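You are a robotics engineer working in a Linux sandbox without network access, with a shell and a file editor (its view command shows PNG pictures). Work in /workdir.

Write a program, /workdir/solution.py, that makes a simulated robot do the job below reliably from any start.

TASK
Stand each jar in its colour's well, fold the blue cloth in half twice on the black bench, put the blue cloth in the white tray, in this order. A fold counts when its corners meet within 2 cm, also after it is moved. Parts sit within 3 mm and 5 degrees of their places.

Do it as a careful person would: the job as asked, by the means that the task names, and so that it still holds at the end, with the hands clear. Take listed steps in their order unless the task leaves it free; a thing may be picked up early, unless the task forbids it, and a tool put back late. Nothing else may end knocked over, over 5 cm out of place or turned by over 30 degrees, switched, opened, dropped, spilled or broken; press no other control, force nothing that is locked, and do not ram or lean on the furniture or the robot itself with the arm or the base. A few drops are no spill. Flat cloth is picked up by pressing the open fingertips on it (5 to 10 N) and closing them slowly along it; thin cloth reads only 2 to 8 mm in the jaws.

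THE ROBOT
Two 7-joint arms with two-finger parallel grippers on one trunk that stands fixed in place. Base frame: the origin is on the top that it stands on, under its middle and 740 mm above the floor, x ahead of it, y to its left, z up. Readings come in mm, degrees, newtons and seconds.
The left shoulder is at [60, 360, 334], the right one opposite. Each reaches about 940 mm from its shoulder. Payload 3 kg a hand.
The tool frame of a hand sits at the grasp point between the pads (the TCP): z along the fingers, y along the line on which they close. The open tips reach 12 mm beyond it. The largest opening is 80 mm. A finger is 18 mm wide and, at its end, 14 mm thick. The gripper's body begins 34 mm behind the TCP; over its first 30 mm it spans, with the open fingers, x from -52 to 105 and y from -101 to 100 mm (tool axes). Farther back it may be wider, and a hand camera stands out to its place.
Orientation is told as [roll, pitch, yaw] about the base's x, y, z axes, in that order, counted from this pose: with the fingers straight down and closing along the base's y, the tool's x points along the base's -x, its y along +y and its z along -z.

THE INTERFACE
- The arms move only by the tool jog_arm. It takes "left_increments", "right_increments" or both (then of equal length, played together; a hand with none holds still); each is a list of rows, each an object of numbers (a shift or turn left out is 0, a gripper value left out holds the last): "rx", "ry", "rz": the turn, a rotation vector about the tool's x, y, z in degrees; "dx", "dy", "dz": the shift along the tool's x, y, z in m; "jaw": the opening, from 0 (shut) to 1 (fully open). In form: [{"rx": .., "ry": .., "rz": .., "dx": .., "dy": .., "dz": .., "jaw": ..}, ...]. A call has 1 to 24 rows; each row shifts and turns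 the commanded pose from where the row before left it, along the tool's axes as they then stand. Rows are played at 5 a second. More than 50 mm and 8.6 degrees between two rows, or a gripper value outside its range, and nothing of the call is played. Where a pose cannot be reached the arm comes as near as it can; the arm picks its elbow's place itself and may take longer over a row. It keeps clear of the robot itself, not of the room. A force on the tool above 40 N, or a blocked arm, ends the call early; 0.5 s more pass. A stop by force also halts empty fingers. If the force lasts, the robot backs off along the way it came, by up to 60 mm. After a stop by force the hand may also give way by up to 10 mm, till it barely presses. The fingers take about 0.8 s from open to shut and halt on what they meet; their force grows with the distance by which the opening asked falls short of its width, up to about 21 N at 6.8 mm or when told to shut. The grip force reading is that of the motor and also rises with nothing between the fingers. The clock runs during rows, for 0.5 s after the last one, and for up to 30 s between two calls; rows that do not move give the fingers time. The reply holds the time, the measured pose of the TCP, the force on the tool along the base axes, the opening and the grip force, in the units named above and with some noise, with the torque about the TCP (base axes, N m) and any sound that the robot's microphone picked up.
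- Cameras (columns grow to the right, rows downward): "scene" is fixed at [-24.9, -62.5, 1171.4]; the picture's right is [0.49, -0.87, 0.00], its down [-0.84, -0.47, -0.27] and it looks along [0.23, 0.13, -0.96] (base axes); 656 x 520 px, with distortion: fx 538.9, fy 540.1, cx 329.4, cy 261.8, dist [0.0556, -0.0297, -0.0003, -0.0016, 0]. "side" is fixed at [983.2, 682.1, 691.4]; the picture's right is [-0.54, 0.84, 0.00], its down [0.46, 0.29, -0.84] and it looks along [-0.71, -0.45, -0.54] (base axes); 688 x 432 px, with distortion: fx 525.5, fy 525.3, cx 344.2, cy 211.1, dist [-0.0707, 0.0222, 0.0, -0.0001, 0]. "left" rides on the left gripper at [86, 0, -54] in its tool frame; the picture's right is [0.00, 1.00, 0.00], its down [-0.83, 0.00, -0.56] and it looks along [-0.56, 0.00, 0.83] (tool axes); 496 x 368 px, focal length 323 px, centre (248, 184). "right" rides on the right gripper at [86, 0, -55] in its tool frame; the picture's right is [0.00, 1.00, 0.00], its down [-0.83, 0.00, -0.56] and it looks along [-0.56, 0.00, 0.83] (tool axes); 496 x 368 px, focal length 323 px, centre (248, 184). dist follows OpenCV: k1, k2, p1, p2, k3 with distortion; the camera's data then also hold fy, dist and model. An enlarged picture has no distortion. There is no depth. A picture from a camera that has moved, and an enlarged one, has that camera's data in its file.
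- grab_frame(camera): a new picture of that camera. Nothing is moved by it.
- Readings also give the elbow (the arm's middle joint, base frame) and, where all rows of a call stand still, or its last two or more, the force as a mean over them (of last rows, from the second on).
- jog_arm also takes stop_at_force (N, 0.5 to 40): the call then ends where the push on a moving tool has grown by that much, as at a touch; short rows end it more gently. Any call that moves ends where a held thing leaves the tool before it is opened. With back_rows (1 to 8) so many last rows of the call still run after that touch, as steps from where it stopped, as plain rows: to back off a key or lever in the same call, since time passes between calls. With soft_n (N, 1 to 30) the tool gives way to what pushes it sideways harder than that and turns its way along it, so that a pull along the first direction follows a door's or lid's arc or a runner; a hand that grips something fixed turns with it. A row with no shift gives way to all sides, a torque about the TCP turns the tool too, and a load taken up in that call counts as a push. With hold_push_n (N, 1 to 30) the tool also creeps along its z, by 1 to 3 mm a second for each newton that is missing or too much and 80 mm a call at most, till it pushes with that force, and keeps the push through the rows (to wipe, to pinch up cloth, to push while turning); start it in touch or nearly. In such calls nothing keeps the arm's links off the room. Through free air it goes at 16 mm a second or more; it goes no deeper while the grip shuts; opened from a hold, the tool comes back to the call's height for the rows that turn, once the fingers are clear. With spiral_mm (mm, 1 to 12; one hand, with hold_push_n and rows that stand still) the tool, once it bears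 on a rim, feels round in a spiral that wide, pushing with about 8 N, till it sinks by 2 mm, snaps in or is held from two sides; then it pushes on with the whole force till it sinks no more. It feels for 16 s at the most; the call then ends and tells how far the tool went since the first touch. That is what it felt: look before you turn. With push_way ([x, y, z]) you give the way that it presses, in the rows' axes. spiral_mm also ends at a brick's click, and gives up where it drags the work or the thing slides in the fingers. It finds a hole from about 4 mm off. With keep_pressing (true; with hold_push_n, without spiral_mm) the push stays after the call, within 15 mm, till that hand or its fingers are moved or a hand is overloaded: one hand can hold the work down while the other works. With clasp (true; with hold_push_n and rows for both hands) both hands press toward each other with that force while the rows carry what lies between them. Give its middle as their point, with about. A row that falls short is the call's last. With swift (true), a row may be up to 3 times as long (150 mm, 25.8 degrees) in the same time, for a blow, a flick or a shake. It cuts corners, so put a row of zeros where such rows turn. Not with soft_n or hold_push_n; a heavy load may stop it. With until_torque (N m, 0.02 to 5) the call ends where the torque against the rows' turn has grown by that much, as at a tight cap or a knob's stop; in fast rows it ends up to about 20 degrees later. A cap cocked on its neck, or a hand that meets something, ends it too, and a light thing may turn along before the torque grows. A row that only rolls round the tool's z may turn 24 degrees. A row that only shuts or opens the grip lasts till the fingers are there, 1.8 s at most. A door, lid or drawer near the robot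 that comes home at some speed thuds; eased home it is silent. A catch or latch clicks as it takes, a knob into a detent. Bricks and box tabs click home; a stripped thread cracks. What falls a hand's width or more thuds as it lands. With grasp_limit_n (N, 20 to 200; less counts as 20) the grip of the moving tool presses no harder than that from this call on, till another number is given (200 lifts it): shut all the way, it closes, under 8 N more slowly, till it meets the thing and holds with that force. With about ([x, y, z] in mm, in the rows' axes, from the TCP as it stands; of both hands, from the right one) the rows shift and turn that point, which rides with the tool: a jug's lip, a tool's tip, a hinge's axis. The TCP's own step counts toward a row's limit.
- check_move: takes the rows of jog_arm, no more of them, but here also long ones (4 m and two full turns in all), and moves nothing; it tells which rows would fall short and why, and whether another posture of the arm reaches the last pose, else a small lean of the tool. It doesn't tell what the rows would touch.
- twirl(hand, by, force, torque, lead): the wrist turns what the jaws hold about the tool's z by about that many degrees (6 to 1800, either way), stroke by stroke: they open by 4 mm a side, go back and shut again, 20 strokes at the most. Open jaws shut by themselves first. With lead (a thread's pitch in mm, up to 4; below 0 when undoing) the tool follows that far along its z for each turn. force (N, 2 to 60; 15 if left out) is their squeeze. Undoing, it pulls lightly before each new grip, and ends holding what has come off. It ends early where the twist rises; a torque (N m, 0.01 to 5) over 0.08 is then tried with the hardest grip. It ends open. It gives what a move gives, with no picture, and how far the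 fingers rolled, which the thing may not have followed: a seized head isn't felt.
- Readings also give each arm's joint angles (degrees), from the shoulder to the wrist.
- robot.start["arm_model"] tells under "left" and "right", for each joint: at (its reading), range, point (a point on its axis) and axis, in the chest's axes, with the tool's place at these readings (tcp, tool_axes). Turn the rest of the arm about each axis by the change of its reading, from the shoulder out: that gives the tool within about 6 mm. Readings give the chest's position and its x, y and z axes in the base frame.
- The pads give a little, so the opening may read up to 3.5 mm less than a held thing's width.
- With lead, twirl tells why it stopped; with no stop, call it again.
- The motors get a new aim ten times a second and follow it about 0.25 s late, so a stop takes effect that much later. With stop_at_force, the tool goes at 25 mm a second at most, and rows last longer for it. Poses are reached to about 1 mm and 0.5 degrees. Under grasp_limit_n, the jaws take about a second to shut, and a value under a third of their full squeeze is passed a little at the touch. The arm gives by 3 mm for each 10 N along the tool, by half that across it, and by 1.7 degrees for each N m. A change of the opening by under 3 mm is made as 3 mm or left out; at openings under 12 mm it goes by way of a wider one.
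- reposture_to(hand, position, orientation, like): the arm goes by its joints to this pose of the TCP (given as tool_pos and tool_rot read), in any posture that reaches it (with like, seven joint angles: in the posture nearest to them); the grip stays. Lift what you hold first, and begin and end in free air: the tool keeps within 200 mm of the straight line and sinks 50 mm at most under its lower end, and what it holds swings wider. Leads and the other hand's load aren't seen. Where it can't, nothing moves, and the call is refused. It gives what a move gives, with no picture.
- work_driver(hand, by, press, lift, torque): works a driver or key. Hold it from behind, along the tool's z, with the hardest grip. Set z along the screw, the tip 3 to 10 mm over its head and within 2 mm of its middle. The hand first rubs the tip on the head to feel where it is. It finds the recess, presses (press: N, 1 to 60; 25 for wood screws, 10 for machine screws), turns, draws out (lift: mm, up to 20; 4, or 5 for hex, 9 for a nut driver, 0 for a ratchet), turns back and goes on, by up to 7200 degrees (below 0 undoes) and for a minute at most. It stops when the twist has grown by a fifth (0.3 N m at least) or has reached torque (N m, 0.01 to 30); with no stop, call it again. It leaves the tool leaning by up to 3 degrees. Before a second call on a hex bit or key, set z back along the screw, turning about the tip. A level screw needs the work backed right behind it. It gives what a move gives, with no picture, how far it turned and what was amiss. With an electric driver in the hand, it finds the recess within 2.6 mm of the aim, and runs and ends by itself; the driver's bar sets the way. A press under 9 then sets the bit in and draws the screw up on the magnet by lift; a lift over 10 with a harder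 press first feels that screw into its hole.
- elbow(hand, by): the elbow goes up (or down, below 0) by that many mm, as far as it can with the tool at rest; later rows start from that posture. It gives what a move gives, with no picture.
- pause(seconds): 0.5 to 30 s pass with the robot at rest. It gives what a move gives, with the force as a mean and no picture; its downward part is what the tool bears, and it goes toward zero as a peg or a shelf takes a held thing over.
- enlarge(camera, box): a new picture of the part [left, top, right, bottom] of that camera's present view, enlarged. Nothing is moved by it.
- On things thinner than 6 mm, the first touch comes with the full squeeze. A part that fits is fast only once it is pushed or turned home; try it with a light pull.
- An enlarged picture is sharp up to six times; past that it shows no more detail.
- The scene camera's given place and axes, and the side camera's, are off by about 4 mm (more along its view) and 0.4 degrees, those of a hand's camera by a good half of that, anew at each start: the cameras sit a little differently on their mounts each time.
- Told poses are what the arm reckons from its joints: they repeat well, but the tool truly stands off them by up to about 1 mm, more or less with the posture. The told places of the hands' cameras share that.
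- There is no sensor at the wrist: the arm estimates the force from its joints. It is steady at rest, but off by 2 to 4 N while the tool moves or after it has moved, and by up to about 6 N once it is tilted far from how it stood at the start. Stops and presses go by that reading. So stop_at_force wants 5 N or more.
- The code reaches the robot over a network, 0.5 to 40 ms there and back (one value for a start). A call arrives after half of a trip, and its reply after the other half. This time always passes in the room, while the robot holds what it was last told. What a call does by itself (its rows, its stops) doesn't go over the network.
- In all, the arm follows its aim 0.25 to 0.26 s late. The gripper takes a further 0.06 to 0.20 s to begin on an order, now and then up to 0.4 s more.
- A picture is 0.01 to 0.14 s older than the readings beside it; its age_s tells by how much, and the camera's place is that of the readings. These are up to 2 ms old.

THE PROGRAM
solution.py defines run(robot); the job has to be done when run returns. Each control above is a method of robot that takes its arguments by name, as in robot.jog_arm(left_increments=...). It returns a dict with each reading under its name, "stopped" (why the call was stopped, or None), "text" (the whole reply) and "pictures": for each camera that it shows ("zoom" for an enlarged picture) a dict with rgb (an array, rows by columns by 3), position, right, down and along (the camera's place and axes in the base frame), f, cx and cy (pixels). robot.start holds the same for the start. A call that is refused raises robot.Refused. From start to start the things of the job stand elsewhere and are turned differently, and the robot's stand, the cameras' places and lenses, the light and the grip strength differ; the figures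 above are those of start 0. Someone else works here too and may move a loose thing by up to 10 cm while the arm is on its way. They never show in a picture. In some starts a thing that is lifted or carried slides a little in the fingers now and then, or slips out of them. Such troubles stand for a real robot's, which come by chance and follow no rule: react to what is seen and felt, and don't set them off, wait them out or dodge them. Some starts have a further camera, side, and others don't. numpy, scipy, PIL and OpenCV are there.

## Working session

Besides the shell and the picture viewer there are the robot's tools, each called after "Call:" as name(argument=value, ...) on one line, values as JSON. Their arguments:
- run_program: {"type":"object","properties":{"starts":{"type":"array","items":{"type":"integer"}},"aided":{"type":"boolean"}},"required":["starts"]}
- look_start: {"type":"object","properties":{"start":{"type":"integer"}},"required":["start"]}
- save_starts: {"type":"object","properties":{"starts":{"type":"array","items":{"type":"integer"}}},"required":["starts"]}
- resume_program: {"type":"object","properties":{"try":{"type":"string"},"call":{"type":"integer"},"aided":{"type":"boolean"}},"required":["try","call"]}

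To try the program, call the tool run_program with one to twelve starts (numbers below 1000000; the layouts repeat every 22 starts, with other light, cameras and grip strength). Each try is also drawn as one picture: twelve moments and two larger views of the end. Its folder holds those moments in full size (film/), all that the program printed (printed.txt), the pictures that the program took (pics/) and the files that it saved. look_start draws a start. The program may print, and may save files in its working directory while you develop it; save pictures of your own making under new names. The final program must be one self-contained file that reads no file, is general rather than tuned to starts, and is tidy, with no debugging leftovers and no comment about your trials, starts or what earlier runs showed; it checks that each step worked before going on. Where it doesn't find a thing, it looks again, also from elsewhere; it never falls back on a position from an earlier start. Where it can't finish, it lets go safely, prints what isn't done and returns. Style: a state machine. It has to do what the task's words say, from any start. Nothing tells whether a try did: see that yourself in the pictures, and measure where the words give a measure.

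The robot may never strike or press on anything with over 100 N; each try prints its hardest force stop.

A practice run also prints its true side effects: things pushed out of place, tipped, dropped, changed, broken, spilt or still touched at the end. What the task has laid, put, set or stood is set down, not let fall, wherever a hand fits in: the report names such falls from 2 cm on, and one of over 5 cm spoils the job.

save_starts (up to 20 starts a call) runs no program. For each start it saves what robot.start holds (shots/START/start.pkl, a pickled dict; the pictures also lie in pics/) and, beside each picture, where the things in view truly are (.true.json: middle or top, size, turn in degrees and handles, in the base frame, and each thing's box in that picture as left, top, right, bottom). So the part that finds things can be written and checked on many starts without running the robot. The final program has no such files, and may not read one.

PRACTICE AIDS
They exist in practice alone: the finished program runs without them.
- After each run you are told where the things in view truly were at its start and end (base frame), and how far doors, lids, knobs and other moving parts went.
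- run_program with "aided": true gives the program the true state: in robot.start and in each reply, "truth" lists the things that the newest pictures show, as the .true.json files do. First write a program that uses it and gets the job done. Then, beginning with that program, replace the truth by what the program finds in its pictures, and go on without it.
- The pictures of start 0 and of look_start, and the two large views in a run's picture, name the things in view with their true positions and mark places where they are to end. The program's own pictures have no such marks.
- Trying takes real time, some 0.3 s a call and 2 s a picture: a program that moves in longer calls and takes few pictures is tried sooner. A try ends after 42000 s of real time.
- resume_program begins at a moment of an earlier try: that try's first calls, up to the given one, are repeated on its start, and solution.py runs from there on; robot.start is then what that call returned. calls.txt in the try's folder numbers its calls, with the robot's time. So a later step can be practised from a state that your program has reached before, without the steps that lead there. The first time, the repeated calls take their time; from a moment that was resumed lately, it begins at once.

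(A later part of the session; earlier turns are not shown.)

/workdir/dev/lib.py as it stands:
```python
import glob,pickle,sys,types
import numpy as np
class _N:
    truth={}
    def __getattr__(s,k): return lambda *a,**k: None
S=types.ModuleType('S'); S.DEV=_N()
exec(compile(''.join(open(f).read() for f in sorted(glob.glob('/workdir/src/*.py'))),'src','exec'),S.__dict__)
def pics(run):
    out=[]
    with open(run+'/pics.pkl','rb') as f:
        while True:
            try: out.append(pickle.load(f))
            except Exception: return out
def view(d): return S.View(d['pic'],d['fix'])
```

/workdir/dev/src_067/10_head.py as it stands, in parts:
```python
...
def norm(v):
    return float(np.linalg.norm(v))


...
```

Call:
run_program(starts=[95,96,97,98,99,100,101,102,103,104,105,113], aided=false)

```text
start 95: the program ran to its end; ended at 439 s after 288 calls; force stops 1, the hardest at 40 N; side effects: none; picture: runs/067_start95/film.png
truly, at the start (base frame, mm): rough paste jar middle [478.0, -82.0, 22.0], turned -85.0 degrees; coarse paste jar middle [193.0, 66.0, 22.0], turned -1.0 degrees; medium paste jar middle [340.0, -3.0, 22.0], turned 67.0 degrees; fine paste jar middle [331.0, -122.0, 22.0], turned -124.0 degrees; blue cloth middle [292.0, 240.0, 23.0], its own corners [[323.0, 128.0, 1.0], [262.0, 255.0, 1.0], [314.0, 360.0, 1.0], [240.0, 255.0, 44.0]], 19% lying open; black bench top [150.0, 200.0, 0.0], turned 90.0 degrees; tray top [327.0, 513.0, 4.0], turned 88.0 degrees; white tray middle [327.0, 513.0, 15.0], turned 88.0 degrees
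truly, at the end (base frame, mm): rough paste jar middle [196.0, -210.0, 28.0], turned -100.0 degrees; coarse paste jar middle [197.0, -149.0, 28.0], turned -18.0 degrees; medium paste jar middle [197.0, -90.0, 28.0], turned 52.0 degrees; fine paste jar middle [197.0, -30.0, 28.0], turned -139.0 degrees; blue cloth middle [321.0, 517.0, 8.0], its own corners [[254.0, 599.0, 5.0], [256.0, 597.0, 10.0], [257.0, 601.0, 7.0], [262.0, 601.0, 6.0]], 27% lying open; black bench top [150.0, 200.0, 0.0], turned 90.0 degrees; tray top [327.0, 513.0, 4.0], turned 88.0 degrees; white tray middle [327.0, 513.0, 15.0], turned 88.0 degrees

start 96: the program ran to its end; ended at 607 s after 391 calls; force stops 0; side effects: none; picture: runs/067_start96/film.png
truly, at the start (base frame, mm): rough paste jar middle [289.0, -25.0, 22.0], turned -88.0 degrees; coarse paste jar middle [357.0, -228.0, 22.0], turned -55.0 degrees; medium paste jar middle [305.0, 78.0, 22.0], turned 106.0 degrees; fine paste jar middle [457.0, -10.0, 22.0], turned -155.0 degrees; blue cloth middle [302.0, 241.0, 25.0], its own corners [[289.0, 120.0, 1.0], [281.0, 258.0, 1.0], [365.0, 338.0, 1.0], [259.0, 304.0, 32.0]], 20% lying open; black bench top [150.0, 200.0, 0.0], turned 90.0 degrees; tray top [162.0, 574.0, 4.0], turned 71.0 degrees; paste holder middle [200.0, -120.0, 12.0], turned 90.0 degrees
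truly, at the end (base frame, mm): rough paste jar middle [196.0, -210.0, 28.0], turned -59.0 degrees; coarse paste jar middle [196.0, -150.0, 28.0], turned -70.0 degrees; medium paste jar middle [196.0, -90.0, 28.0], turned 92.0 degrees; fine paste jar middle [197.0, -30.0, 28.0], turned -176.0 degrees; blue cloth middle [162.0, 578.0, 8.0], its own corners [[126.0, 679.0, 8.0], [131.0, 676.0, 10.0], [125.0, 674.0, 10.0], [124.0, 678.0, 7.0]], 27% lying open; black bench top [150.0, 200.0, 0.0], turned 90.0 degrees; tray top [162.0, 574.0, 4.0], turned 71.0 degrees
Setback in carry_jar: a move ended early: stopped in row 4 (left hand): the held thing left the tool; the commanded pose is now the measured one
Setback in take_neighbour: a move ended early: fell short

start 97: the program ran to its end; ended at 694 s after 416 calls; force stops 1, the hardest at 40 N; side effects: none; picture: runs/067_start97/film.png
truly, at the start (base frame, mm): rough paste jar middle [392.0, -279.0, 22.0], turned -111.0 degrees; coarse paste jar middle [370.0, -60.0, 22.0], turned -22.0 degrees; medium paste jar middle [212.0, 140.0, 22.0], turned -49.0 degrees; fine paste jar middle [316.0, -295.0, 22.0], turned -88.0 degrees; blue cloth middle [299.0, 249.0, 21.0], its own corners [[330.0, 136.0, 1.0], [271.0, 260.0, 1.0], [300.0, 352.0, 1.0], [256.0, 278.0, 39.0]], 19% lying open; black bench top [150.0, 200.0, 0.0], turned 90.0 degrees; tray top [237.0, 580.0, 4.0], turned 106.0 degrees
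truly, at the end (base frame, mm): rough paste jar middle [195.0, -210.0, 28.0], turned -130.0 degrees; coarse paste jar middle [195.0, -150.0, 28.0], turned -38.0 degrees; medium paste jar middle [196.0, -90.0, 28.0], turned -63.0 degrees; fine paste jar middle [196.0, -29.0, 28.0], turned -90.0 degrees; blue cloth middle [226.0, 583.0, 8.0], its own corners [[140.0, 639.0, 15.0], [141.0, 645.0, 8.0], [138.0, 642.0, 7.0], [139.0, 640.0, 5.0]], 27% lying open; black bench top [150.0, 200.0, 0.0], turned 90.0 degrees; tray top [237.0, 580.0, 4.0], turned 106.0 degrees
Setback in carry_jar: a move ended early: stopped in row 5 (left hand): the held thing left the tool; the commanded pose is now the measured one
Setback in take_neighbour: the hands would come too close

start 98: the program ran to its end; ended at 741 s after 454 calls; force stops 0; side effects: none; picture: runs/067_start98/film.png
truly, at the start (base frame, mm): rough paste jar middle [310.0, -136.0, 22.0], turned -120.0 degrees; coarse paste jar middle [390.0, 62.0, 22.0], turned -57.0 degrees; medium paste jar middle [210.0, 71.0, 22.0], turned -87.0 degrees; fine paste jar middle [436.0, -76.0, 22.0], turned 79.0 degrees; blue cloth middle [355.0, 174.0, 28.0], its own corners [[400.0, 98.0, 1.0], [326.0, 185.0, 1.0], [380.0, 291.0, 1.0], [288.0, 220.0, 18.0]], 20% lying open; black bench top [150.0, 200.0, 0.0], turned 90.0 degrees; tray top [300.0, 508.0, 4.0], turned 86.0 degrees; white tray middle [300.0, 508.0, 15.0], turned 86.0 degrees
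truly, at the end (base frame, mm): rough paste jar middle [196.0, -210.0, 28.0], turned -135.0 degrees; coarse paste jar middle [196.0, -150.0, 28.0], turned -27.0 degrees; medium paste jar middle [196.0, -90.0, 28.0], turned -102.0 degrees; fine paste jar middle [195.0, -30.0, 28.0], turned 64.0 degrees; blue cloth middle [295.0, 514.0, 9.0], its own corners [[233.0, 596.0, 10.0], [230.0, 596.0, 6.0], [236.0, 600.0, 7.0], [232.0, 598.0, 8.0]], 26% lying open; black bench top [150.0, 200.0, 0.0], turned 90.0 degrees; tray top [300.0, 508.0, 4.0], turned 86.0 degrees; white tray middle [300.0, 508.0, 15.0], turned 86.0 degrees
Setback in take_neighbour: a move ended early: fell short
Setback in take_tail: the cloth does not come up in the fingers

start 99: the program ran to its end; ended at 466 s after 310 calls; force stops 0; side effects: none; picture: runs/067_start99/film.png
truly, at the start (base frame, mm): rough paste jar middle [390.0, 68.0, 22.0], turned -108.0 degrees; coarse paste jar middle [369.0, -300.0, 22.0], turned 98.0 degrees; medium paste jar middle [257.0, 49.0, 22.0], turned 177.0 degrees; fine paste jar middle [452.0, -168.0, 22.0], turned -110.0 degrees; blue cloth middle [338.0, 238.0, 21.0], its own corners [[312.0, 133.0, 4.0], [310.0, 264.0, 1.0], [393.0, 348.0, 1.0], [308.0, 280.0, 45.0]], 20% lying open; black bench top [150.0, 200.0, 0.0], turned 90.0 degrees; tray top [290.0, 522.0, 4.0], turned 58.0 degrees; white tray middle [290.0, 522.0, 15.0], turned 58.0 degrees
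truly, at the end (base frame, mm): rough paste jar middle [196.0, -210.0, 28.0], turned -123.0 degrees; coarse paste jar middle [195.0, -150.0, 28.0], turned 83.0 degrees; medium paste jar middle [196.0, -90.0, 28.0], turned 162.0 degrees; fine paste jar middle [195.0, -30.0, 28.0], turned -125.0 degrees; blue cloth middle [286.0, 527.0, 8.0], its own corners [[270.0, 632.0, 5.0], [266.0, 627.0, 12.0], [272.0, 632.0, 8.0], [273.0, 630.0, 7.0]], 27% lying open; black bench top [150.0, 200.0, 0.0], turned 90.0 degrees; tray top [290.0, 522.0, 4.0], turned 58.0 degrees; white tray middle [290.0, 522.0, 15.0], turned 58.0 degrees

start 100: the program ran to its end; ended at 638 s after 404 calls; force stops 0; side effects: none; picture: runs/067_start100/film.png
truly, at the start (base frame, mm): rough paste jar middle [319.0, -172.0, 22.0], turned 83.0 degrees; coarse paste jar middle [223.0, -295.0, 22.0], turned 121.0 degrees; medium paste jar middle [404.0, -116.0, 22.0], turned 28.0 degrees; fine paste jar middle [378.0, -299.0, 22.0], turned -171.0 degrees; blue cloth middle [339.0, 203.0, 27.0], its own corners [[337.0, 80.0, 1.0], [324.0, 216.0, 1.0], [396.0, 297.0, 1.0], [315.0, 281.0, 40.0]], 18% lying open; black bench top [150.0, 200.0, 0.0], turned 90.0 degrees; tray top [280.0, 550.0, 4.0], turned 103.0 degrees; white tray middle [280.0, 550.0, 15.0], turned 103.0 degrees; paste holder middle [200.0, -120.0, 12.0], turned 90.0 degrees
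truly, at the end (base frame, mm): rough paste jar middle [196.0, -210.0, 28.0], turned 68.0 degrees; coarse paste jar middle [196.0, -150.0, 28.0], turned 121.0 degrees; medium paste jar middle [197.0, -90.0, 28.0], turned 13.0 degrees; fine paste jar middle [196.0, -30.0, 28.0], turned 174.0 degrees; blue cloth middle [276.0, 553.0, 8.0], its own corners [[187.0, 609.0, 10.0], [185.0, 607.0, 5.0], [192.0, 615.0, 7.0], [184.0, 607.0, 6.0]], 27% lying open; black bench top [150.0, 200.0, 0.0], turned 90.0 degrees; tray top [280.0, 550.0, 4.0], turned 103.0 degrees; white tray middle [280.0, 550.0, 15.0], turned 103.0 degrees
Setback in lay_in: the cloth has slipped out
Setback in inspect: a move ended early: fell short

start 101: the program ran to its end; ended at 758 s after 458 calls; force stops 0; side effects: none; picture: runs/067_start101/film.png
truly, at the start (base frame, mm): rough paste jar middle [379.0, -88.0, 22.0], turned 0.0 degrees; coarse paste jar middle [198.0, -287.0, 22.0], turned -145.0 degrees; medium paste jar middle [334.0, -218.0, 22.0], turned -38.0 degrees; fine paste jar middle [310.0, -38.0, 22.0], turned -144.0 degrees; blue cloth middle [327.0, 195.0, 24.0], its own corners [[317.0, 86.0, 1.0], [287.0, 211.0, 1.0], [361.0, 308.0, 1.0], [311.0, 187.0, 51.0]], 20% lying open; black bench top [150.0, 200.0, 0.0], turned 90.0 degrees; tray top [363.0, 520.0, 4.0], turned 82.0 degrees; white tray middle [363.0, 520.0, 15.0], turned 82.0 degrees
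truly, at the end (base frame, mm): rough paste jar middle [197.0, -210.0, 28.0], turned -16.0 degrees; coarse paste jar middle [197.0, -150.0, 28.0], turned -145.0 degrees; medium paste jar middle [196.0, -91.0, 28.0], turned -53.0 degrees; fine paste jar middle [196.0, -31.0, 28.0], turned -144.0 degrees; blue cloth middle [357.0, 525.0, 8.0], its own corners [[302.0, 619.0, 5.0], [302.0, 606.0, 15.0], [307.0, 618.0, 11.0], [303.0, 614.0, 7.0]], 27% lying open; black bench top [150.0, 200.0, 0.0], turned 90.0 degrees; tray top [363.0, 520.0, 4.0], turned 82.0 degrees; white tray middle [363.0, 520.0, 15.0], turned 82.0 degrees
Setback in take_neighbour: a move ended early: fell short
Setback in take_neighbour: a move ended early: fell short

start 102: the program ran to its end; ended at 490 s after 442 calls; force stops 0; side effects: none; picture: runs/067_start102/film.png
truly, at the start (base frame, mm): rough paste jar middle [350.0, -33.0, 22.0], turned 43.0 degrees; coarse paste jar middle [293.0, 35.0, 22.0], turned -97.0 degrees; medium paste jar middle [435.0, -144.0, 22.0], turned 85.0 degrees; fine paste jar middle [416.0, -248.0, 22.0], turned -21.0 degrees; blue cloth middle [292.0, 243.0, 20.0], its own corners [[304.0, 122.0, 1.0], [262.0, 256.0, 1.0], [320.0, 348.0, 1.0], [306.0, 327.0, 32.0]], 20% lying open; black bench top [150.0, 200.0, 0.0], turned 90.0 degrees; tray top [302.0, 518.0, 4.0], turned 85.0 degrees; white tray middle [302.0, 518.0, 15.0], turned 85.0 degrees
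truly, at the end (base frame, mm): rough paste jar middle [196.0, -210.0, 28.0], turned 27.0 degrees; coarse paste jar middle [196.0, -149.0, 28.0], turned -112.0 degrees; medium paste jar middle [195.0, -90.0, 28.0], turned 70.0 degrees; fine paste jar middle [190.0, -36.0, 37.0], turned 163.0 degrees; blue cloth middle [292.0, 243.0, 20.0], its own corners [[304.0, 122.0, 1.0], [262.0, 256.0, 1.0], [320.0, 348.0, 1.0], [306.0, 327.0, 32.0]], 20% lying open; black bench top [150.0, 200.0, 0.0], turned 90.0 degrees; tray top [302.0, 518.0, 4.0], turned 85.0 degrees; white tray middle [302.0, 518.0, 15.0], turned 85.0 degrees
Setback in carry_jar: a move ended early: stopped in row 4 (left hand): the held thing left the tool; the commanded pose is now the measured one
Setback in seat_jar: the green jar has slipped out
Not done: the jars are not all in their wells, and the cloth is not folded.

start 103: the program ran to its end; ended at 402 s after 272 calls; force stops 0; side effects: none; picture: runs/067_start103/film.png
truly, at the start (base frame, mm): rough paste jar middle [233.0, -299.0, 22.0], turned 120.0 degrees; coarse paste jar middle [385.0, -209.0, 22.0], turned 76.0 degrees; medium paste jar middle [279.0, -171.0, 22.0], turned -148.0 degrees; fine paste jar middle [358.0, -288.0, 22.0], turned 136.0 degrees; blue cloth middle [366.0, 153.0, 21.0], its own corners [[307.0, 49.0, 1.0], [325.0, 187.0, 1.0], [405.0, 241.0, 1.0], [403.0, 194.0, 46.0]], 24% lying open; black bench top [150.0, 200.0, 0.0], turned 90.0 degrees; tray top [279.0, 529.0, 4.0], turned 110.0 degrees
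truly, at the end (base frame, mm): rough paste jar middle [196.0, -210.0, 28.0], turned 44.0 degrees; coarse paste jar middle [196.0, -149.0, 28.0], turned 61.0 degrees; medium paste jar middle [196.0, -89.0, 28.0], turned -88.0 degrees; fine paste jar middle [196.0, -29.0, 28.0], turned 121.0 degrees; blue cloth middle [274.0, 534.0, 8.0], its own corners [[187.0, 587.0, 8.0], [181.0, 583.0, 5.0], [182.0, 582.0, 11.0], [182.0, 586.0, 10.0]], 27% lying open; black bench top [150.0, 200.0, 0.0], turned 90.0 degrees; tray top [279.0, 529.0, 4.0], turned 110.0 degrees; white tray middle [279.0, 529.0, 15.0], turned 110.0 degrees
Setback in inspect: a move ended early: fell short

start 104: the program ran to its end; ended at 670 s after 419 calls; force stops 0; side effects: none; picture: runs/067_start104/film.png
truly, at the start (base frame, mm): rough paste jar middle [290.0, 61.0, 22.0], turned -79.0 degrees; coarse paste jar middle [338.0, -293.0, 22.0], turned -149.0 degrees; medium paste jar middle [162.0, 135.0, 22.0], turned 175.0 degrees; fine paste jar middle [446.0, -105.0, 22.0], turned -62.0 degrees; blue cloth middle [272.0, 213.0, 24.0], its own corners [[231.0, 102.0, 1.0], [255.0, 242.0, 1.0], [354.0, 299.0, 1.0], [290.0, 303.0, 22.0]], 18% lying open; black bench top [150.0, 200.0, 0.0], turned 90.0 degrees; tray top [296.0, 545.0, 4.0], turned 61.0 degrees; white tray middle [296.0, 545.0, 15.0], turned 61.0 degrees
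truly, at the end (base frame, mm): rough paste jar middle [196.0, -209.0, 28.0], turned -124.0 degrees; coarse paste jar middle [197.0, -150.0, 28.0], turned -164.0 degrees; medium paste jar middle [196.0, -89.0, 28.0], turned 161.0 degrees; fine paste jar middle [196.0, -29.0, 28.0], turned -77.0 degrees; blue cloth middle [293.0, 549.0, 8.0], its own corners [[267.0, 653.0, 8.0], [269.0, 645.0, 6.0], [265.0, 647.0, 5.0], [265.0, 653.0, 9.0]], 27% lying open; black bench top [150.0, 200.0, 0.0], turned 90.0 degrees; tray top [296.0, 545.0, 4.0], turned 61.0 degrees; white tray middle [296.0, 545.0, 15.0], turned 61.0 degrees

start 105: the program ran to its end; ended at 701 s after 411 calls; force stops 2, the hardest at 40 N; side effects: none; picture: runs/067_start105/film.png
truly, at the start (base frame, mm): rough paste jar middle [376.0, 93.0, 22.0], turned -125.0 degrees; coarse paste jar middle [195.0, 70.0, 22.0], turned -62.0 degrees; medium paste jar middle [426.0, -190.0, 22.0], turned 175.0 degrees; fine paste jar middle [379.0, 12.0, 22.0], turned 1.0 degrees; blue cloth middle [348.0, 245.0, 23.0], its own corners [[324.0, 113.0, 1.0], [315.0, 251.0, 1.0], [412.0, 333.0, 1.0], [346.0, 311.0, 60.0]], 20% lying open; black bench top [150.0, 200.0, 0.0], turned 90.0 degrees; tray top [224.0, 579.0, 4.0], turned 117.0 degrees; white tray middle [224.0, 579.0, 15.0], turned 117.0 degrees
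truly, at the end (base frame, mm): rough paste jar middle [197.0, -210.0, 28.0], turned -176.0 degrees; coarse paste jar middle [197.0, -150.0, 28.0], turned -76.0 degrees; medium paste jar middle [196.0, -91.0, 28.0], turned 160.0 degrees; fine paste jar middle [196.0, -30.0, 28.0], turned -15.0 degrees; blue cloth middle [219.0, 579.0, 8.0], its own corners [[122.0, 615.0, 9.0], [121.0, 621.0, 7.0], [125.0, 622.0, 6.0], [120.0, 616.0, 5.0]], 27% lying open; black bench top [150.0, 200.0, 0.0], turned 90.0 degrees; tray top [224.0, 579.0, 4.0], turned 117.0 degrees
Setback in take_front_edge: a move ended early: stopped in row 2 (right hand): the force on the tool passed its limit at 40 N (the readings are from after the stop); the commanded pose is now the measured one
Setback in take_neighbour: a move ended early: fell short
Setback in inspect: a move ended early: fell short

start 113: the program ran to its end; ended at 676 s after 413 calls; force stops 0; side effects: none; picture: runs/067_start113/film.png
truly, at the start (base frame, mm): rough paste jar middle [371.0, -95.0, 22.0], turned -80.0 degrees; coarse paste jar middle [446.0, -146.0, 22.0], turned 13.0 degrees; medium paste jar middle [338.0, -217.0, 22.0], turned 34.0 degrees; fine paste jar middle [271.0, 12.0, 22.0], turned -176.0 degrees; blue cloth middle [297.0, 198.0, 22.0], its own corners [[275.0, 81.0, 1.0], [271.0, 218.0, 1.0], [353.0, 297.0, 1.0], [248.0, 239.0, 26.0]], 19% lying open; black bench top [150.0, 200.0, 0.0], turned 90.0 degrees; tray top [331.0, 557.0, 4.0], turned 84.0 degrees
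truly, at the end (base frame, mm): rough paste jar middle [196.0, -210.0, 28.0], turned -95.0 degrees; coarse paste jar middle [196.0, -150.0, 28.0], turned -1.0 degrees; medium paste jar middle [197.0, -90.0, 28.0], turned 19.0 degrees; fine paste jar middle [196.0, -30.0, 28.0], turned -161.0 degrees; blue cloth middle [329.0, 562.0, 8.0], its own corners [[274.0, 648.0, 8.0], [266.0, 646.0, 5.0], [267.0, 646.0, 11.0], [270.0, 649.0, 10.0]], 27% lying open; black bench top [150.0, 200.0, 0.0], turned 90.0 degrees; tray top [331.0, 557.0, 4.0], turned 84.0 degrees; white tray middle [331.0, 557.0, 15.0], turned 84.0 degrees
Setback in draw_out: a move ended early: stopped in row 9 (right hand): the held thing left the tool; the commanded pose is now the measured one
```

```bash
cd /workdir && cmp solution.py dev/final_067.py && ls runs/067_start102 runs/067_start102/pics | head -40 && ls runs/067_start102/pics | wc -l && awk 'NR>30 && NR<110' runs/067_start102/calls.txt | cut -c1-60 | paste - - - - 
```

```text
runs/067_start102:
calls.txt
film
film.png
pics
printed.txt
solution.py

runs/067_start102/pics:
000_left.json
000_left.png
000_right.json
000_right.png
000_scene.json
000_scene.png
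000_side.json
000_side.png
002_right.json
002_right.png
003_left.json
003_left.png
008_right.json
008_right.png
011_right.json
011_right.png
014_right.json
014_right.png
018_right.json
018_right.png
023_left.json
023_left.png
026_left.json
026_left.png
029_left.json
029_left.png
033_left.json
033_left.png
036_left.json
036_left.png
040_left.json
302
31 27.8 s jog_arm	32 27.8 s grab_frame	33 28.5 s jog_arm	34 30.0 s jog_arm
35 30.0 s grab_frame	36 31.1 s jog_arm	37 31.2 s check_move	38 32.7 s jog_arm
39 34.0 s jog_arm	40 34.9 s jog_arm	41 39.0 s jog_arm	42 39.0 s grab_frame
43 39.0 s grab_frame	44 42.1 s jog_arm	45 42.1 s check_move	46 46.6 s jog_arm
47 46.6 s grab_frame	48 48.0 s jog_arm	49 49.5 s jog_arm	50 49.5 s grab_frame
51 51.2 s jog_arm	52 51.2 s check_move	53 54.1 s jog_arm	54 54.1 s grab_frame
55 54.9 s jog_arm	56 56.4 s jog_arm	57 58.1 s jog_arm	58 59.0 s jog_arm
59 60.0 s jog_arm	60 60.0 s grab_frame	61 60.2 s check_move	62 62.1 s jog_arm
63 62.1 s grab_frame	64 62.8 s jog_arm	65 64.3 s jog_arm	66 64.3 s grab_frame
67 65.9 s jog_arm	68 65.9 s check_move	69 68.8 s jog_arm	70 68.8 s grab_frame
71 69.6 s jog_arm	72 71.3 s jog_arm	73 72.3 s jog_arm	74 74.2 s jog_arm
75 75.2 s jog_arm	76 76.0 s jog_arm	77 76.0 s grab_frame	78 76.1 s check_move
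79 78.5 s jog_arm	80 78.5 s grab_frame	81 79.4 s jog_arm	82 80.9 s jog_arm
83 80.9 s grab_frame	84 82.0 s jog_arm	85 82.0 s check_move	86 85.0 s jog_arm
87 85.0 s grab_frame	88 85.7 s jog_arm	89 87.2 s jog_arm	90 88.9 s jog_arm
91 89.8 s jog_arm	92 90.7 s jog_arm	93 90.7 s grab_frame	94 90.8 s check_move
95 93.4 s jog_arm	96 93.4 s grab_frame	97 93.5 s check_move	98 93.5 s check_move
99 93.5 s check_move	100 93.5 s check_move	101 94.6 s jog_arm	102 94.6 s grab_frame
103 94.6 s check_move	104 97.7 s jog_arm	105 97.7 s grab_frame	106 98.9 s jog_arm
107 100.8 s jog_arm	108 101.9 s jog_arm	109 106.8 s jog_arm	
```

View /workdir/runs/067_start102/film.png

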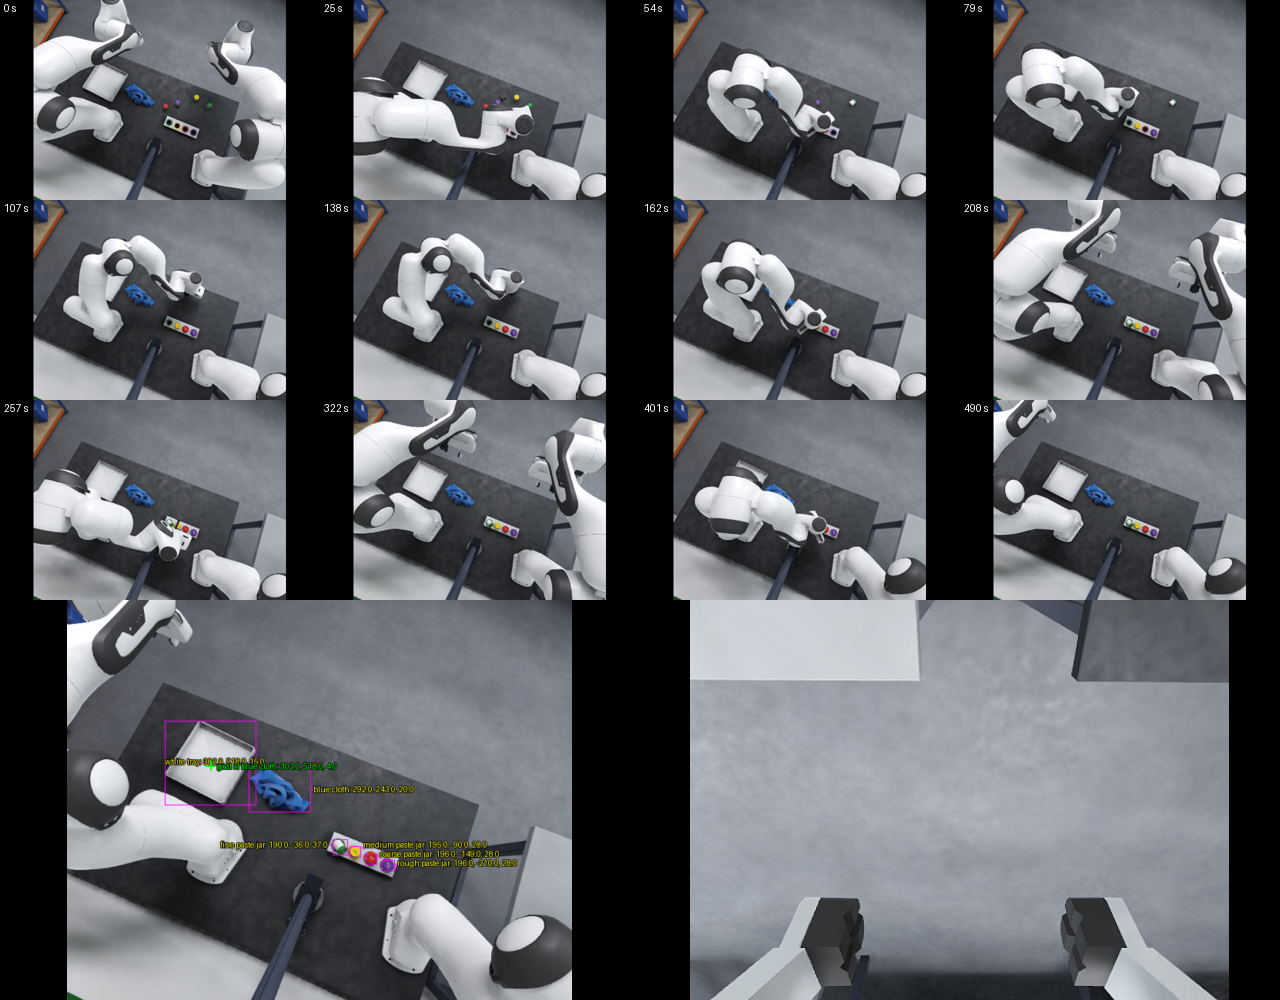

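```bash
cd /workdir && awk 'NR>109 && NR<200' runs/067_start102/calls.txt | cut -c1-60 | paste - - - - - ; ls runs/067_start102/pics | grep png | sed -n 28,70p | tr '\n' ' '; cat dev/q.py
```

```text
110 108.5 s jog_arm	111 109.4 s jog_arm	112 110.1 s jog_arm	113 111.0 s jog_arm	114 111.0 s check_move
115 114.5 s jog_arm	116 114.5 s grab_frame	117 114.6 s check_move	118 115.8 s jog_arm	119 115.8 s grab_frame
120 115.9 s check_move	121 119.2 s jog_arm	122 119.2 s grab_frame	123 120.4 s jog_arm	124 122.3 s jog_arm
125 123.4 s jog_arm	126 126.7 s jog_arm	127 128.4 s jog_arm	128 129.5 s jog_arm	129 130.2 s jog_arm
130 131.1 s jog_arm	131 131.1 s check_move	132 135.4 s jog_arm	133 135.4 s grab_frame	134 136.3 s jog_arm
135 137.8 s jog_arm	136 137.8 s grab_frame	137 138.9 s jog_arm	138 138.9 s check_move	139 141.8 s jog_arm
140 141.8 s grab_frame	141 142.6 s jog_arm	142 143.9 s jog_arm	143 144.7 s jog_arm	144 144.7 s grab_frame
145 145.4 s jog_arm	146 146.6 s jog_arm	147 147.3 s jog_arm	148 147.3 s grab_frame	149 148.0 s jog_arm
150 148.9 s jog_arm	151 149.6 s jog_arm	152 149.6 s grab_frame	153 150.3 s jog_arm	154 151.8 s jog_arm
155 152.9 s jog_arm	156 153.8 s jog_arm	157 154.5 s jog_arm	158 154.5 s grab_frame	159 155.3 s jog_arm
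160 156.1 s jog_arm	161 156.8 s jog_arm	162 156.8 s grab_frame	163 157.6 s jog_arm	164 159.3 s jog_arm
165 160.6 s jog_arm	166 161.6 s jog_arm	167 162.3 s jog_arm	168 162.3 s grab_frame	169 163.0 s jog_arm
170 164.0 s jog_arm	171 164.7 s jog_arm	172 164.7 s grab_frame	173 165.4 s jog_arm	174 167.1 s jog_arm
175 168.2 s jog_arm	176 169.4 s jog_arm	177 170.1 s jog_arm	178 170.1 s grab_frame	179 170.8 s jog_arm
180 171.8 s jog_arm	181 172.6 s jog_arm	182 172.6 s grab_frame	183 173.3 s jog_arm	184 174.9 s jog_arm
185 176.2 s jog_arm	186 177.6 s jog_arm	187 178.3 s jog_arm	188 178.3 s grab_frame	189 179.1 s jog_arm
190 179.9 s jog_arm	191 180.6 s jog_arm	192 181.7 s jog_arm	193 182.8 s jog_arm	194 187.0 s jog_arm
195 189.8 s reposture_to	196 189.8 s grab_frame	197 189.8 s grab_frame	198 193.8 s jog_arm	199 193.8 s check_move
095_left.png 100_left.png 107_left.png 110_left.png 116_left.png 120_left.png 133_left.png 136_left.png 139_left.png 152_left.png 156_left.png 160_left.png 164_left.png 169_left.png 173_left.png 180_left.png 184_left.png 191_left.png 195_left.png 201_left.png 206_left.png 212_left.png 221_right.png 222_left.png 227_left.png 230_left.png 233_left.png 237_right.png 238_left.png 242_left.png 245_left.png 249_left.png 253_right.png 254_left.png 256_right.png 257_left.png 260_right.png 261_left.png 265_left.png 269_left.png 271_right.png 272_left.png 276_left.png import sys,cv2,numpy as np,glob
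tiles=[]
for a in sys.argv[1:]:
    run,k=a.split(':'); f=glob.glob(f'/workdir/runs/{run}/pics/{int(k):03d}_*.png')[0]
    im=cv2.resize(cv2.imread(f),(496,368)); cv2.putText(im,a,(5,15),0,0.5,(0,0,255)); tiles.append(im)
while len(tiles)%3: tiles.append(tiles[0]*0)
cv2.imwrite('/workdir/view/m.png',np.vstack([np.hstack(tiles[i:i+3]) for i in range(0,len(tiles),3)]))
```

```bash
cd /workdir && R=067_start102; python3 dev/q.py $R:152 $R:156 $R:160 $R:164 $R:169 $R:173 $R:180 $R:184 $R:191 $R:201 $R:212 $R:227; cat runs/$R/pics/160_left.json | head -c 600; python3 - <<'EOF'
import json
for k in (152,156,160,164,169,173,180,184,191,195,201,206,212):
    j=json.load(open(f'/workdir/runs/067_start102/pics/{k}_left.json')); print(k,j['position'],j['along'])
EOF
```

```text
{"position": [238.7, 44.7, 130.6], "right": [0.8675, -0.4973, -0.0004], "down": [-0.4117, -0.7188, 0.5602], "along": [-0.2789, -0.4858, -0.8284], "f": 322.6, "cx": 248.0, "cy": 184.0, "age_s": 0.034}152 [493.1, 4.6, 140.2] [-0.28, -0.4855, -0.8281]
156 [494.1, 4.6, 93.4] [-0.2788, -0.4859, -0.8284]
160 [238.7, 44.7, 130.6] [-0.2789, -0.4858, -0.8284]
164 [234.9, 37.5, 130.9] [-0.278, -0.4864, -0.8284]
169 [232.7, 34.0, 131.0] [-0.2767, -0.4918, -0.8256]
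173 [237.3, 44.6, 138.4] [-0.2834, -0.4847, -0.8275]
180 [231.5, 34.1, 131.4] [-0.2814, -0.4869, -0.8269]
184 [239.0, 44.0, 137.8] [-0.2808, -0.4863, -0.8275]
191 [234.4, 34.8, 133.3] [-0.276, -0.4868, -0.8287]
195 [240.6, 47.3, 139.4] [-0.2758, -0.4875, -0.8284]
201 [233.6, 38.4, 135.0] [-0.2759, -0.4873, -0.8285]
206 [235.7, 48.0, 139.2] [-0.2824, -0.4893, -0.8251]
212 [230.5, 34.8, 130.8] [-0.2812, -0.4821, -0.8297]
```

View /workdir/view/m.png

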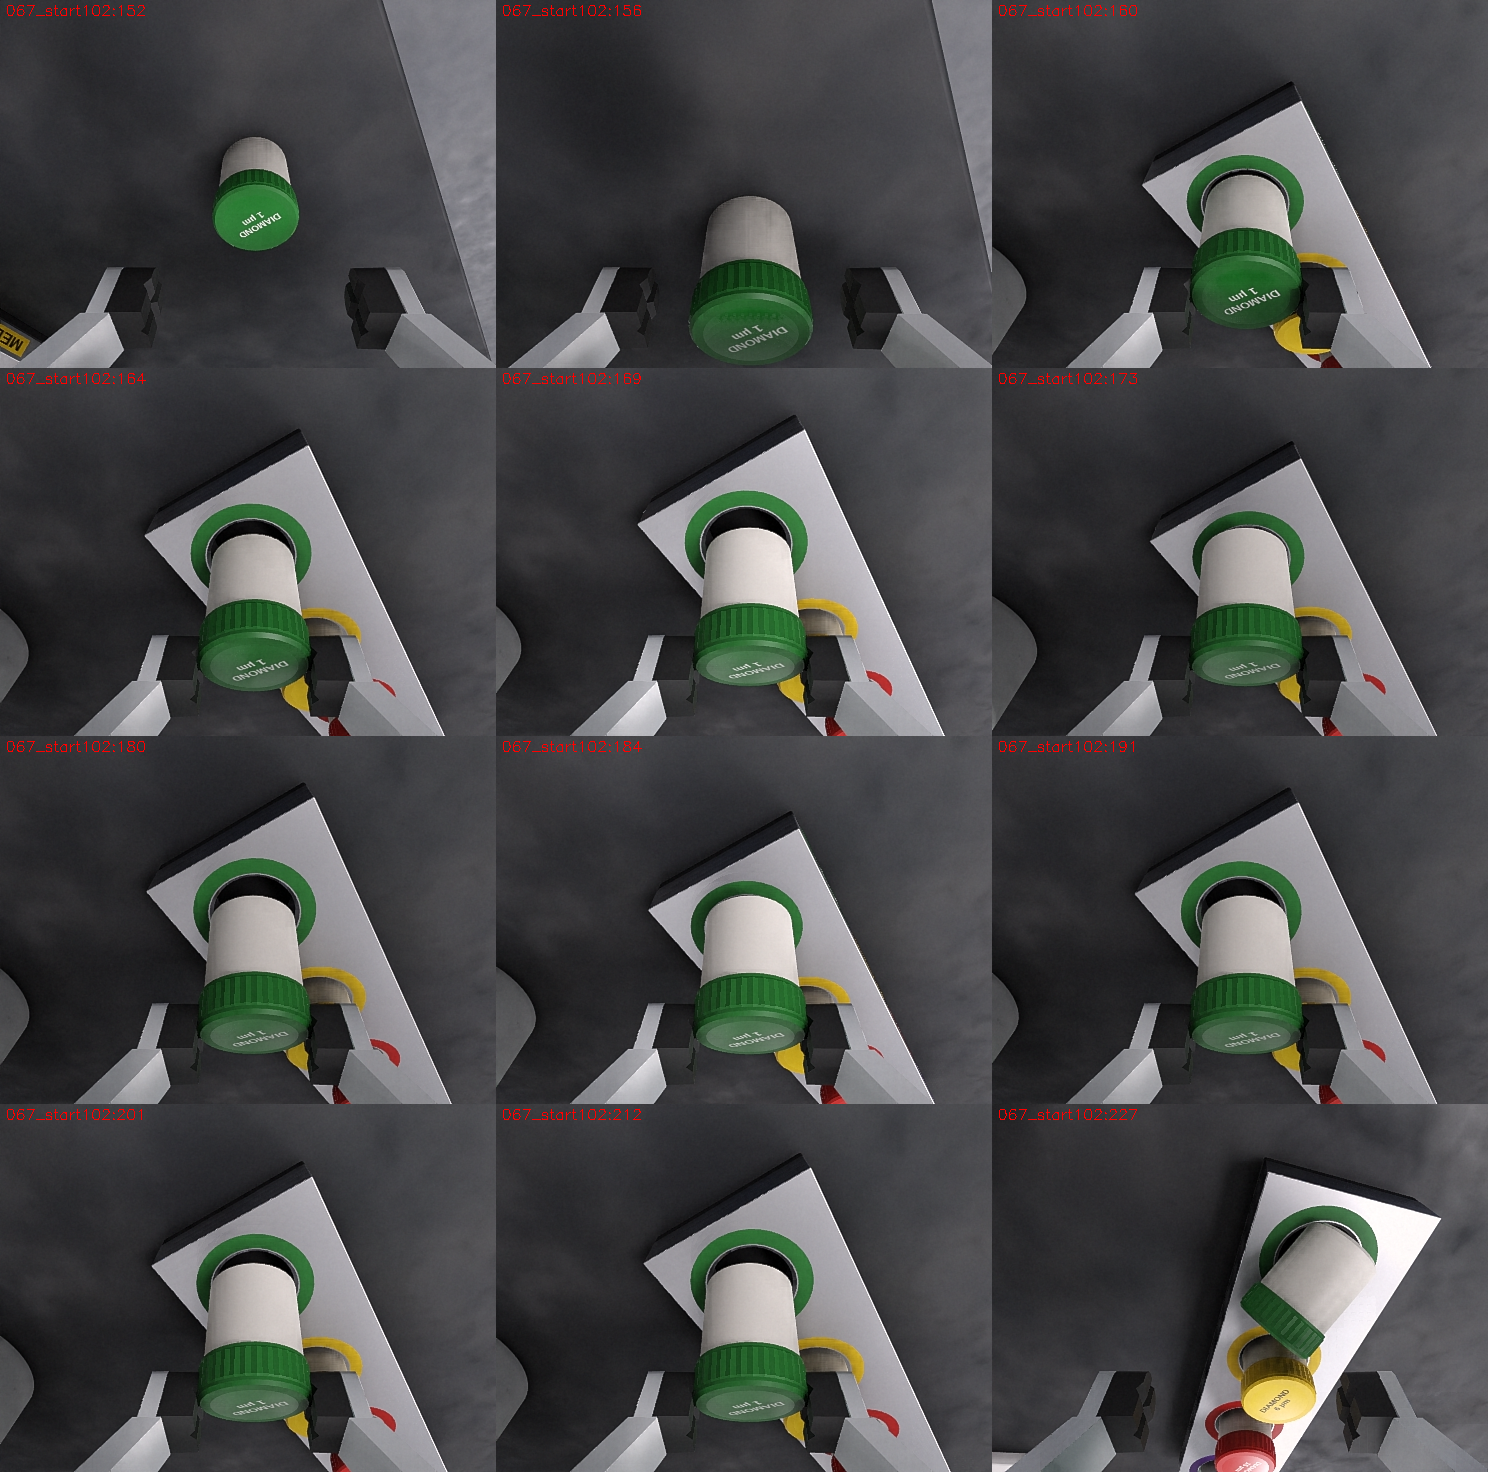

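```bash
cd /workdir && cat dev/t_held.py | head -50; python3 - <<'EOF'
import glob,re,numpy as np
for f in sorted(glob.glob('runs/0[3-6]*_start*/log.txt')):
    seq=[];out=[]
    for l in open(f):
        if l.startswith('STATE'):
            if seq and (len(seq)>1 or seq[0] is None or seq[0]>1.5): out.append(seq)
            seq=[]
        if l.startswith('seat '):
            m=re.findall(r'\[([^\]]*)\]',l); seq.append(round(float(np.linalg.norm([float(x) for x in m[2].split()])),1) if len(m)>2 else None)
    if out: print(f.split('/')[1],out)
EOF
grep -h "^seat " runs/05*_start*/log.txt runs/06*_start*/log.txt | wc -l; ls -la runs/063*/pics.pkl | head -3; ls runs/067_start9[5-7]/pics | wc -l
```

```text
from lib import *
C=dict(rough='purple',coarse='red',medium='yellow',fine='green')
E=[];G=[]
for r in sorted(glob.glob('/workdir/runs/'+sys.argv[1]+'_*')):
    o=[]
    for d in pics(r):
        R=d['read']
        if d['cam']=='left' and 28<R['left_opening']<36 and 66<R['left_tool_pos'][2]<80:
            ro=R['left_tool_rot']; pose=S.Pose(np.array(R['left_tool_pos']),S.attitude(ro[2],ro[1],ro[0]))
            J=[t for t in d['truth'] if 'jar' in t['name'] and t['centre'][2]>35]
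            if not J: continue
            c=C[J[0]['name'].split()[0]]
            h=S.foot_offset(view(d),pose,38); w=S.find_ring(view(d),c)
            if h is None or w is None: o.append((h,w)); continue
            H=[t for t in d['truth'] if 'holder' in t['name']][0]; a=np.radians(H['yaw']-90)
            k=S.JAR_COLOURS.index(c); tw=np.array(H['centre'][:2])+np.array([[np.cos(a),-np.sin(a)],[np.sin(a),np.cos(a)]])@[-4,90-60*k]
            e=pose.R[:2,:2].T@(pose.p[:2]+h-J[0]['centre'][:2]); g=pose.R[:2,:2].T@(w-tw)
            o.append('%.1f(%.1f|%.1f,%.1f)'%(h@pose.R[:2,0],e[0],*g)); E.append([*e,*g,*(e-g)])
    print(r[-7:],o)
print(np.mean(E,0).round(2),np.std(E,0).round(2))
030_start10 [[0.7, 1.2, 1.0, 1.3]]
030_start6 [[0.5, 0.4]]
030_start7 [[0.5, 0.9, 0.9]]
031_start10 [[0.8, 0.8]]
031_start11 [[1.0, 0.9], [0.1, 0.4], [0.8, 0.7]]
031_start7 [[1.8]]
031_start8 [[1.7], [1.6, 1.7, 2.0, 1.7, 1.7, 1.6]]
032_start0 [[1.7]]
032_start1 [[1.6, 1.1]]
032_start10 [[1.2, 1.2, 1.6, 1.3, 1.5, 1.4], [1.0, 1.1], [0.0, 0.9]]
032_start12 [[0.4, 0.2, 0.6]]
032_start4 [[1.2, 0.5, 0.1]]
032_start5 [[0.3, 0.0, 0.5]]
032_start6 [[0.8, 0.5, 0.5], [1.6], [2.1]]
032_start8 [[1.8]]
032_start9 [[0.7, 0.8, 1.2]]
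038_start1 [[0.5, 0.4, 0.2]]
038_start10 [[0.1, 0.1], [0.3, 0.4]]
038_start4 [[2.5, 4.3], [1.8]]
038_start5 [[0.0, 0.4]]
038_start6 [[0.4, 0.4]]
038_start7 [[0.4, 0.1], [1.5, 1.8], [0.1, 0.4, 0.4, 0.1, 0.5, 0.4]]
038_start8 [[1.9, 1.7, 2.1, 2.1]]
038_start9 [[1.6]]
043_start12 [[0.7, 0.7, 1.2, 0.6, 0.7, 0.6], [1.0, 0.9], [0.1, 0.4]]
043_start14 [[0.5, 0.2, 0.0, 0.0, 0.1, 0.1], [1.0, 0.5, 0.5, 1.0, 0.8, 0.7], [0.5, 0.4, 0.5], [2.1, 2.5, 2.2, 2.2, 2.2, 2.1]]
043_start16 [[0.1, 0.2], [2.4]]
043_start17 [[0.2, 0.1]]
043_start8 [[0.4, 0.4, 0.5, 0.5]]
052_start66 [[2.8]]
052_start77 [[3.4]]
052_start81 [[1.4, 1.7]]
052_start84 [[1.6]]
063_start73 [[1.7]]
063_start76 [[1.6, 1.6, 1.8], [0.7, 0.9, 1.3], [2.4, 2.3, 2.3], [1.6, 1.5, 1.4]]
063_start79 [[1.6]]
063_start82 [[3.1], [2.6]]
063_start85 [[0.4, 0.1, 0.3, 0.3, 0.0, 0.5, 0.4]]
063_start86 [[0.4, 0.1], [None, 10.6]]
063_start92 [[1.6], [1.9]]
113
-rw-r--r-- 1 agent agent 36723427 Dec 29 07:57 runs/063_start73/pics.pkl
-rw-r--r-- 1 agent agent 38370755 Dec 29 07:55 runs/063_start85/pics.pkl
-rw-r--r-- 1 agent agent 37272536 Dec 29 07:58 runs/063_start86/pics.pkl
501
```

```bash
cd /workdir && cat dev/lib.py; ls -la runs/*/pics.pkl | awk '$5>1000000{print $5,$9}' | tail -30; ls -d runs/*/pics | tr '\n' ' ' | cut -c1-900; cat runs/067_start102/pics/227_left.json
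```

```text
import glob,pickle,sys,types
import numpy as np
class _N:
    truth={}
    def __getattr__(s,k): return lambda *a,**k: None
S=types.ModuleType('S'); S.DEV=_N()
exec(compile(''.join(open(f).read() for f in sorted(glob.glob('/workdir/src/*.py'))),'src','exec'),S.__dict__)
def pics(run):
    out=[]
    with open(run+'/pics.pkl','rb') as f:
        while True:
            try: out.append(pickle.load(f))
            except Exception: return out
def view(d): return S.View(d['pic'],d['fix'])
34052663 runs/043_start15/pics.pkl
31919231 runs/043_start16/pics.pkl
36598922 runs/043_start3/pics.pkl
34809407 runs/043_start5/pics.pkl
36802477 runs/043_start8/pics.pkl
15408141 runs/044_start16/pics.pkl
1647030 runs/048_start45/pics.pkl
36174318 runs/052_start66/pics.pkl
40157317 runs/052_start71/pics.pkl
39813148 runs/052_start77/pics.pkl
40362256 runs/052_start78/pics.pkl
39264042 runs/052_start80/pics.pkl
40706429 runs/052_start81/pics.pkl
36723429 runs/052_start84/pics.pkl
4403301 runs/053_start70/pics.pkl
6604147 runs/054_start72/pics.pkl
4403301 runs/055_start84/pics.pkl
6605139 runs/056_start81/pics.pkl
3302632 runs/057_start81/pics.pkl
3302260 runs/058_start72/pics.pkl
9907394 runs/059_start70/pics.pkl
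9906898 runs/060_start84/pics.pkl
4804042 runs/062_start69/pics.pkl
36723427 runs/063_start73/pics.pkl
38370755 runs/063_start85/pics.pkl
37272536 runs/063_start86/pics.pkl
37272536 runs/063_start87/pics.pkl
8508755 runs/064_start91/pics.pkl
3302754 runs/065_start91/pics.pkl
2751295 runs/066_start91/pics.pkl
runs/064_start91/pics runs/065_start91/pics runs/066_start91/pics runs/067_start100/pics runs/067_start101/pics runs/067_start102/pics runs/067_start103/pics runs/067_start104/pics runs/067_start105/pics runs/067_start113/pics runs/067_start95/pics runs/067_start96/pics runs/067_start97/pics runs/067_start98/pics runs/067_start99/pics 
{"position": [148.1, 29.9, 141.6], "right": [0.9663, 0.2573, -0.0006], "down": [0.2133, -0.7998, 0.5611], "along": [0.144, -0.5423, -0.8277], "f": 322.6, "cx": 248.0, "cy": 184.0, "age_s": 0.016}
```

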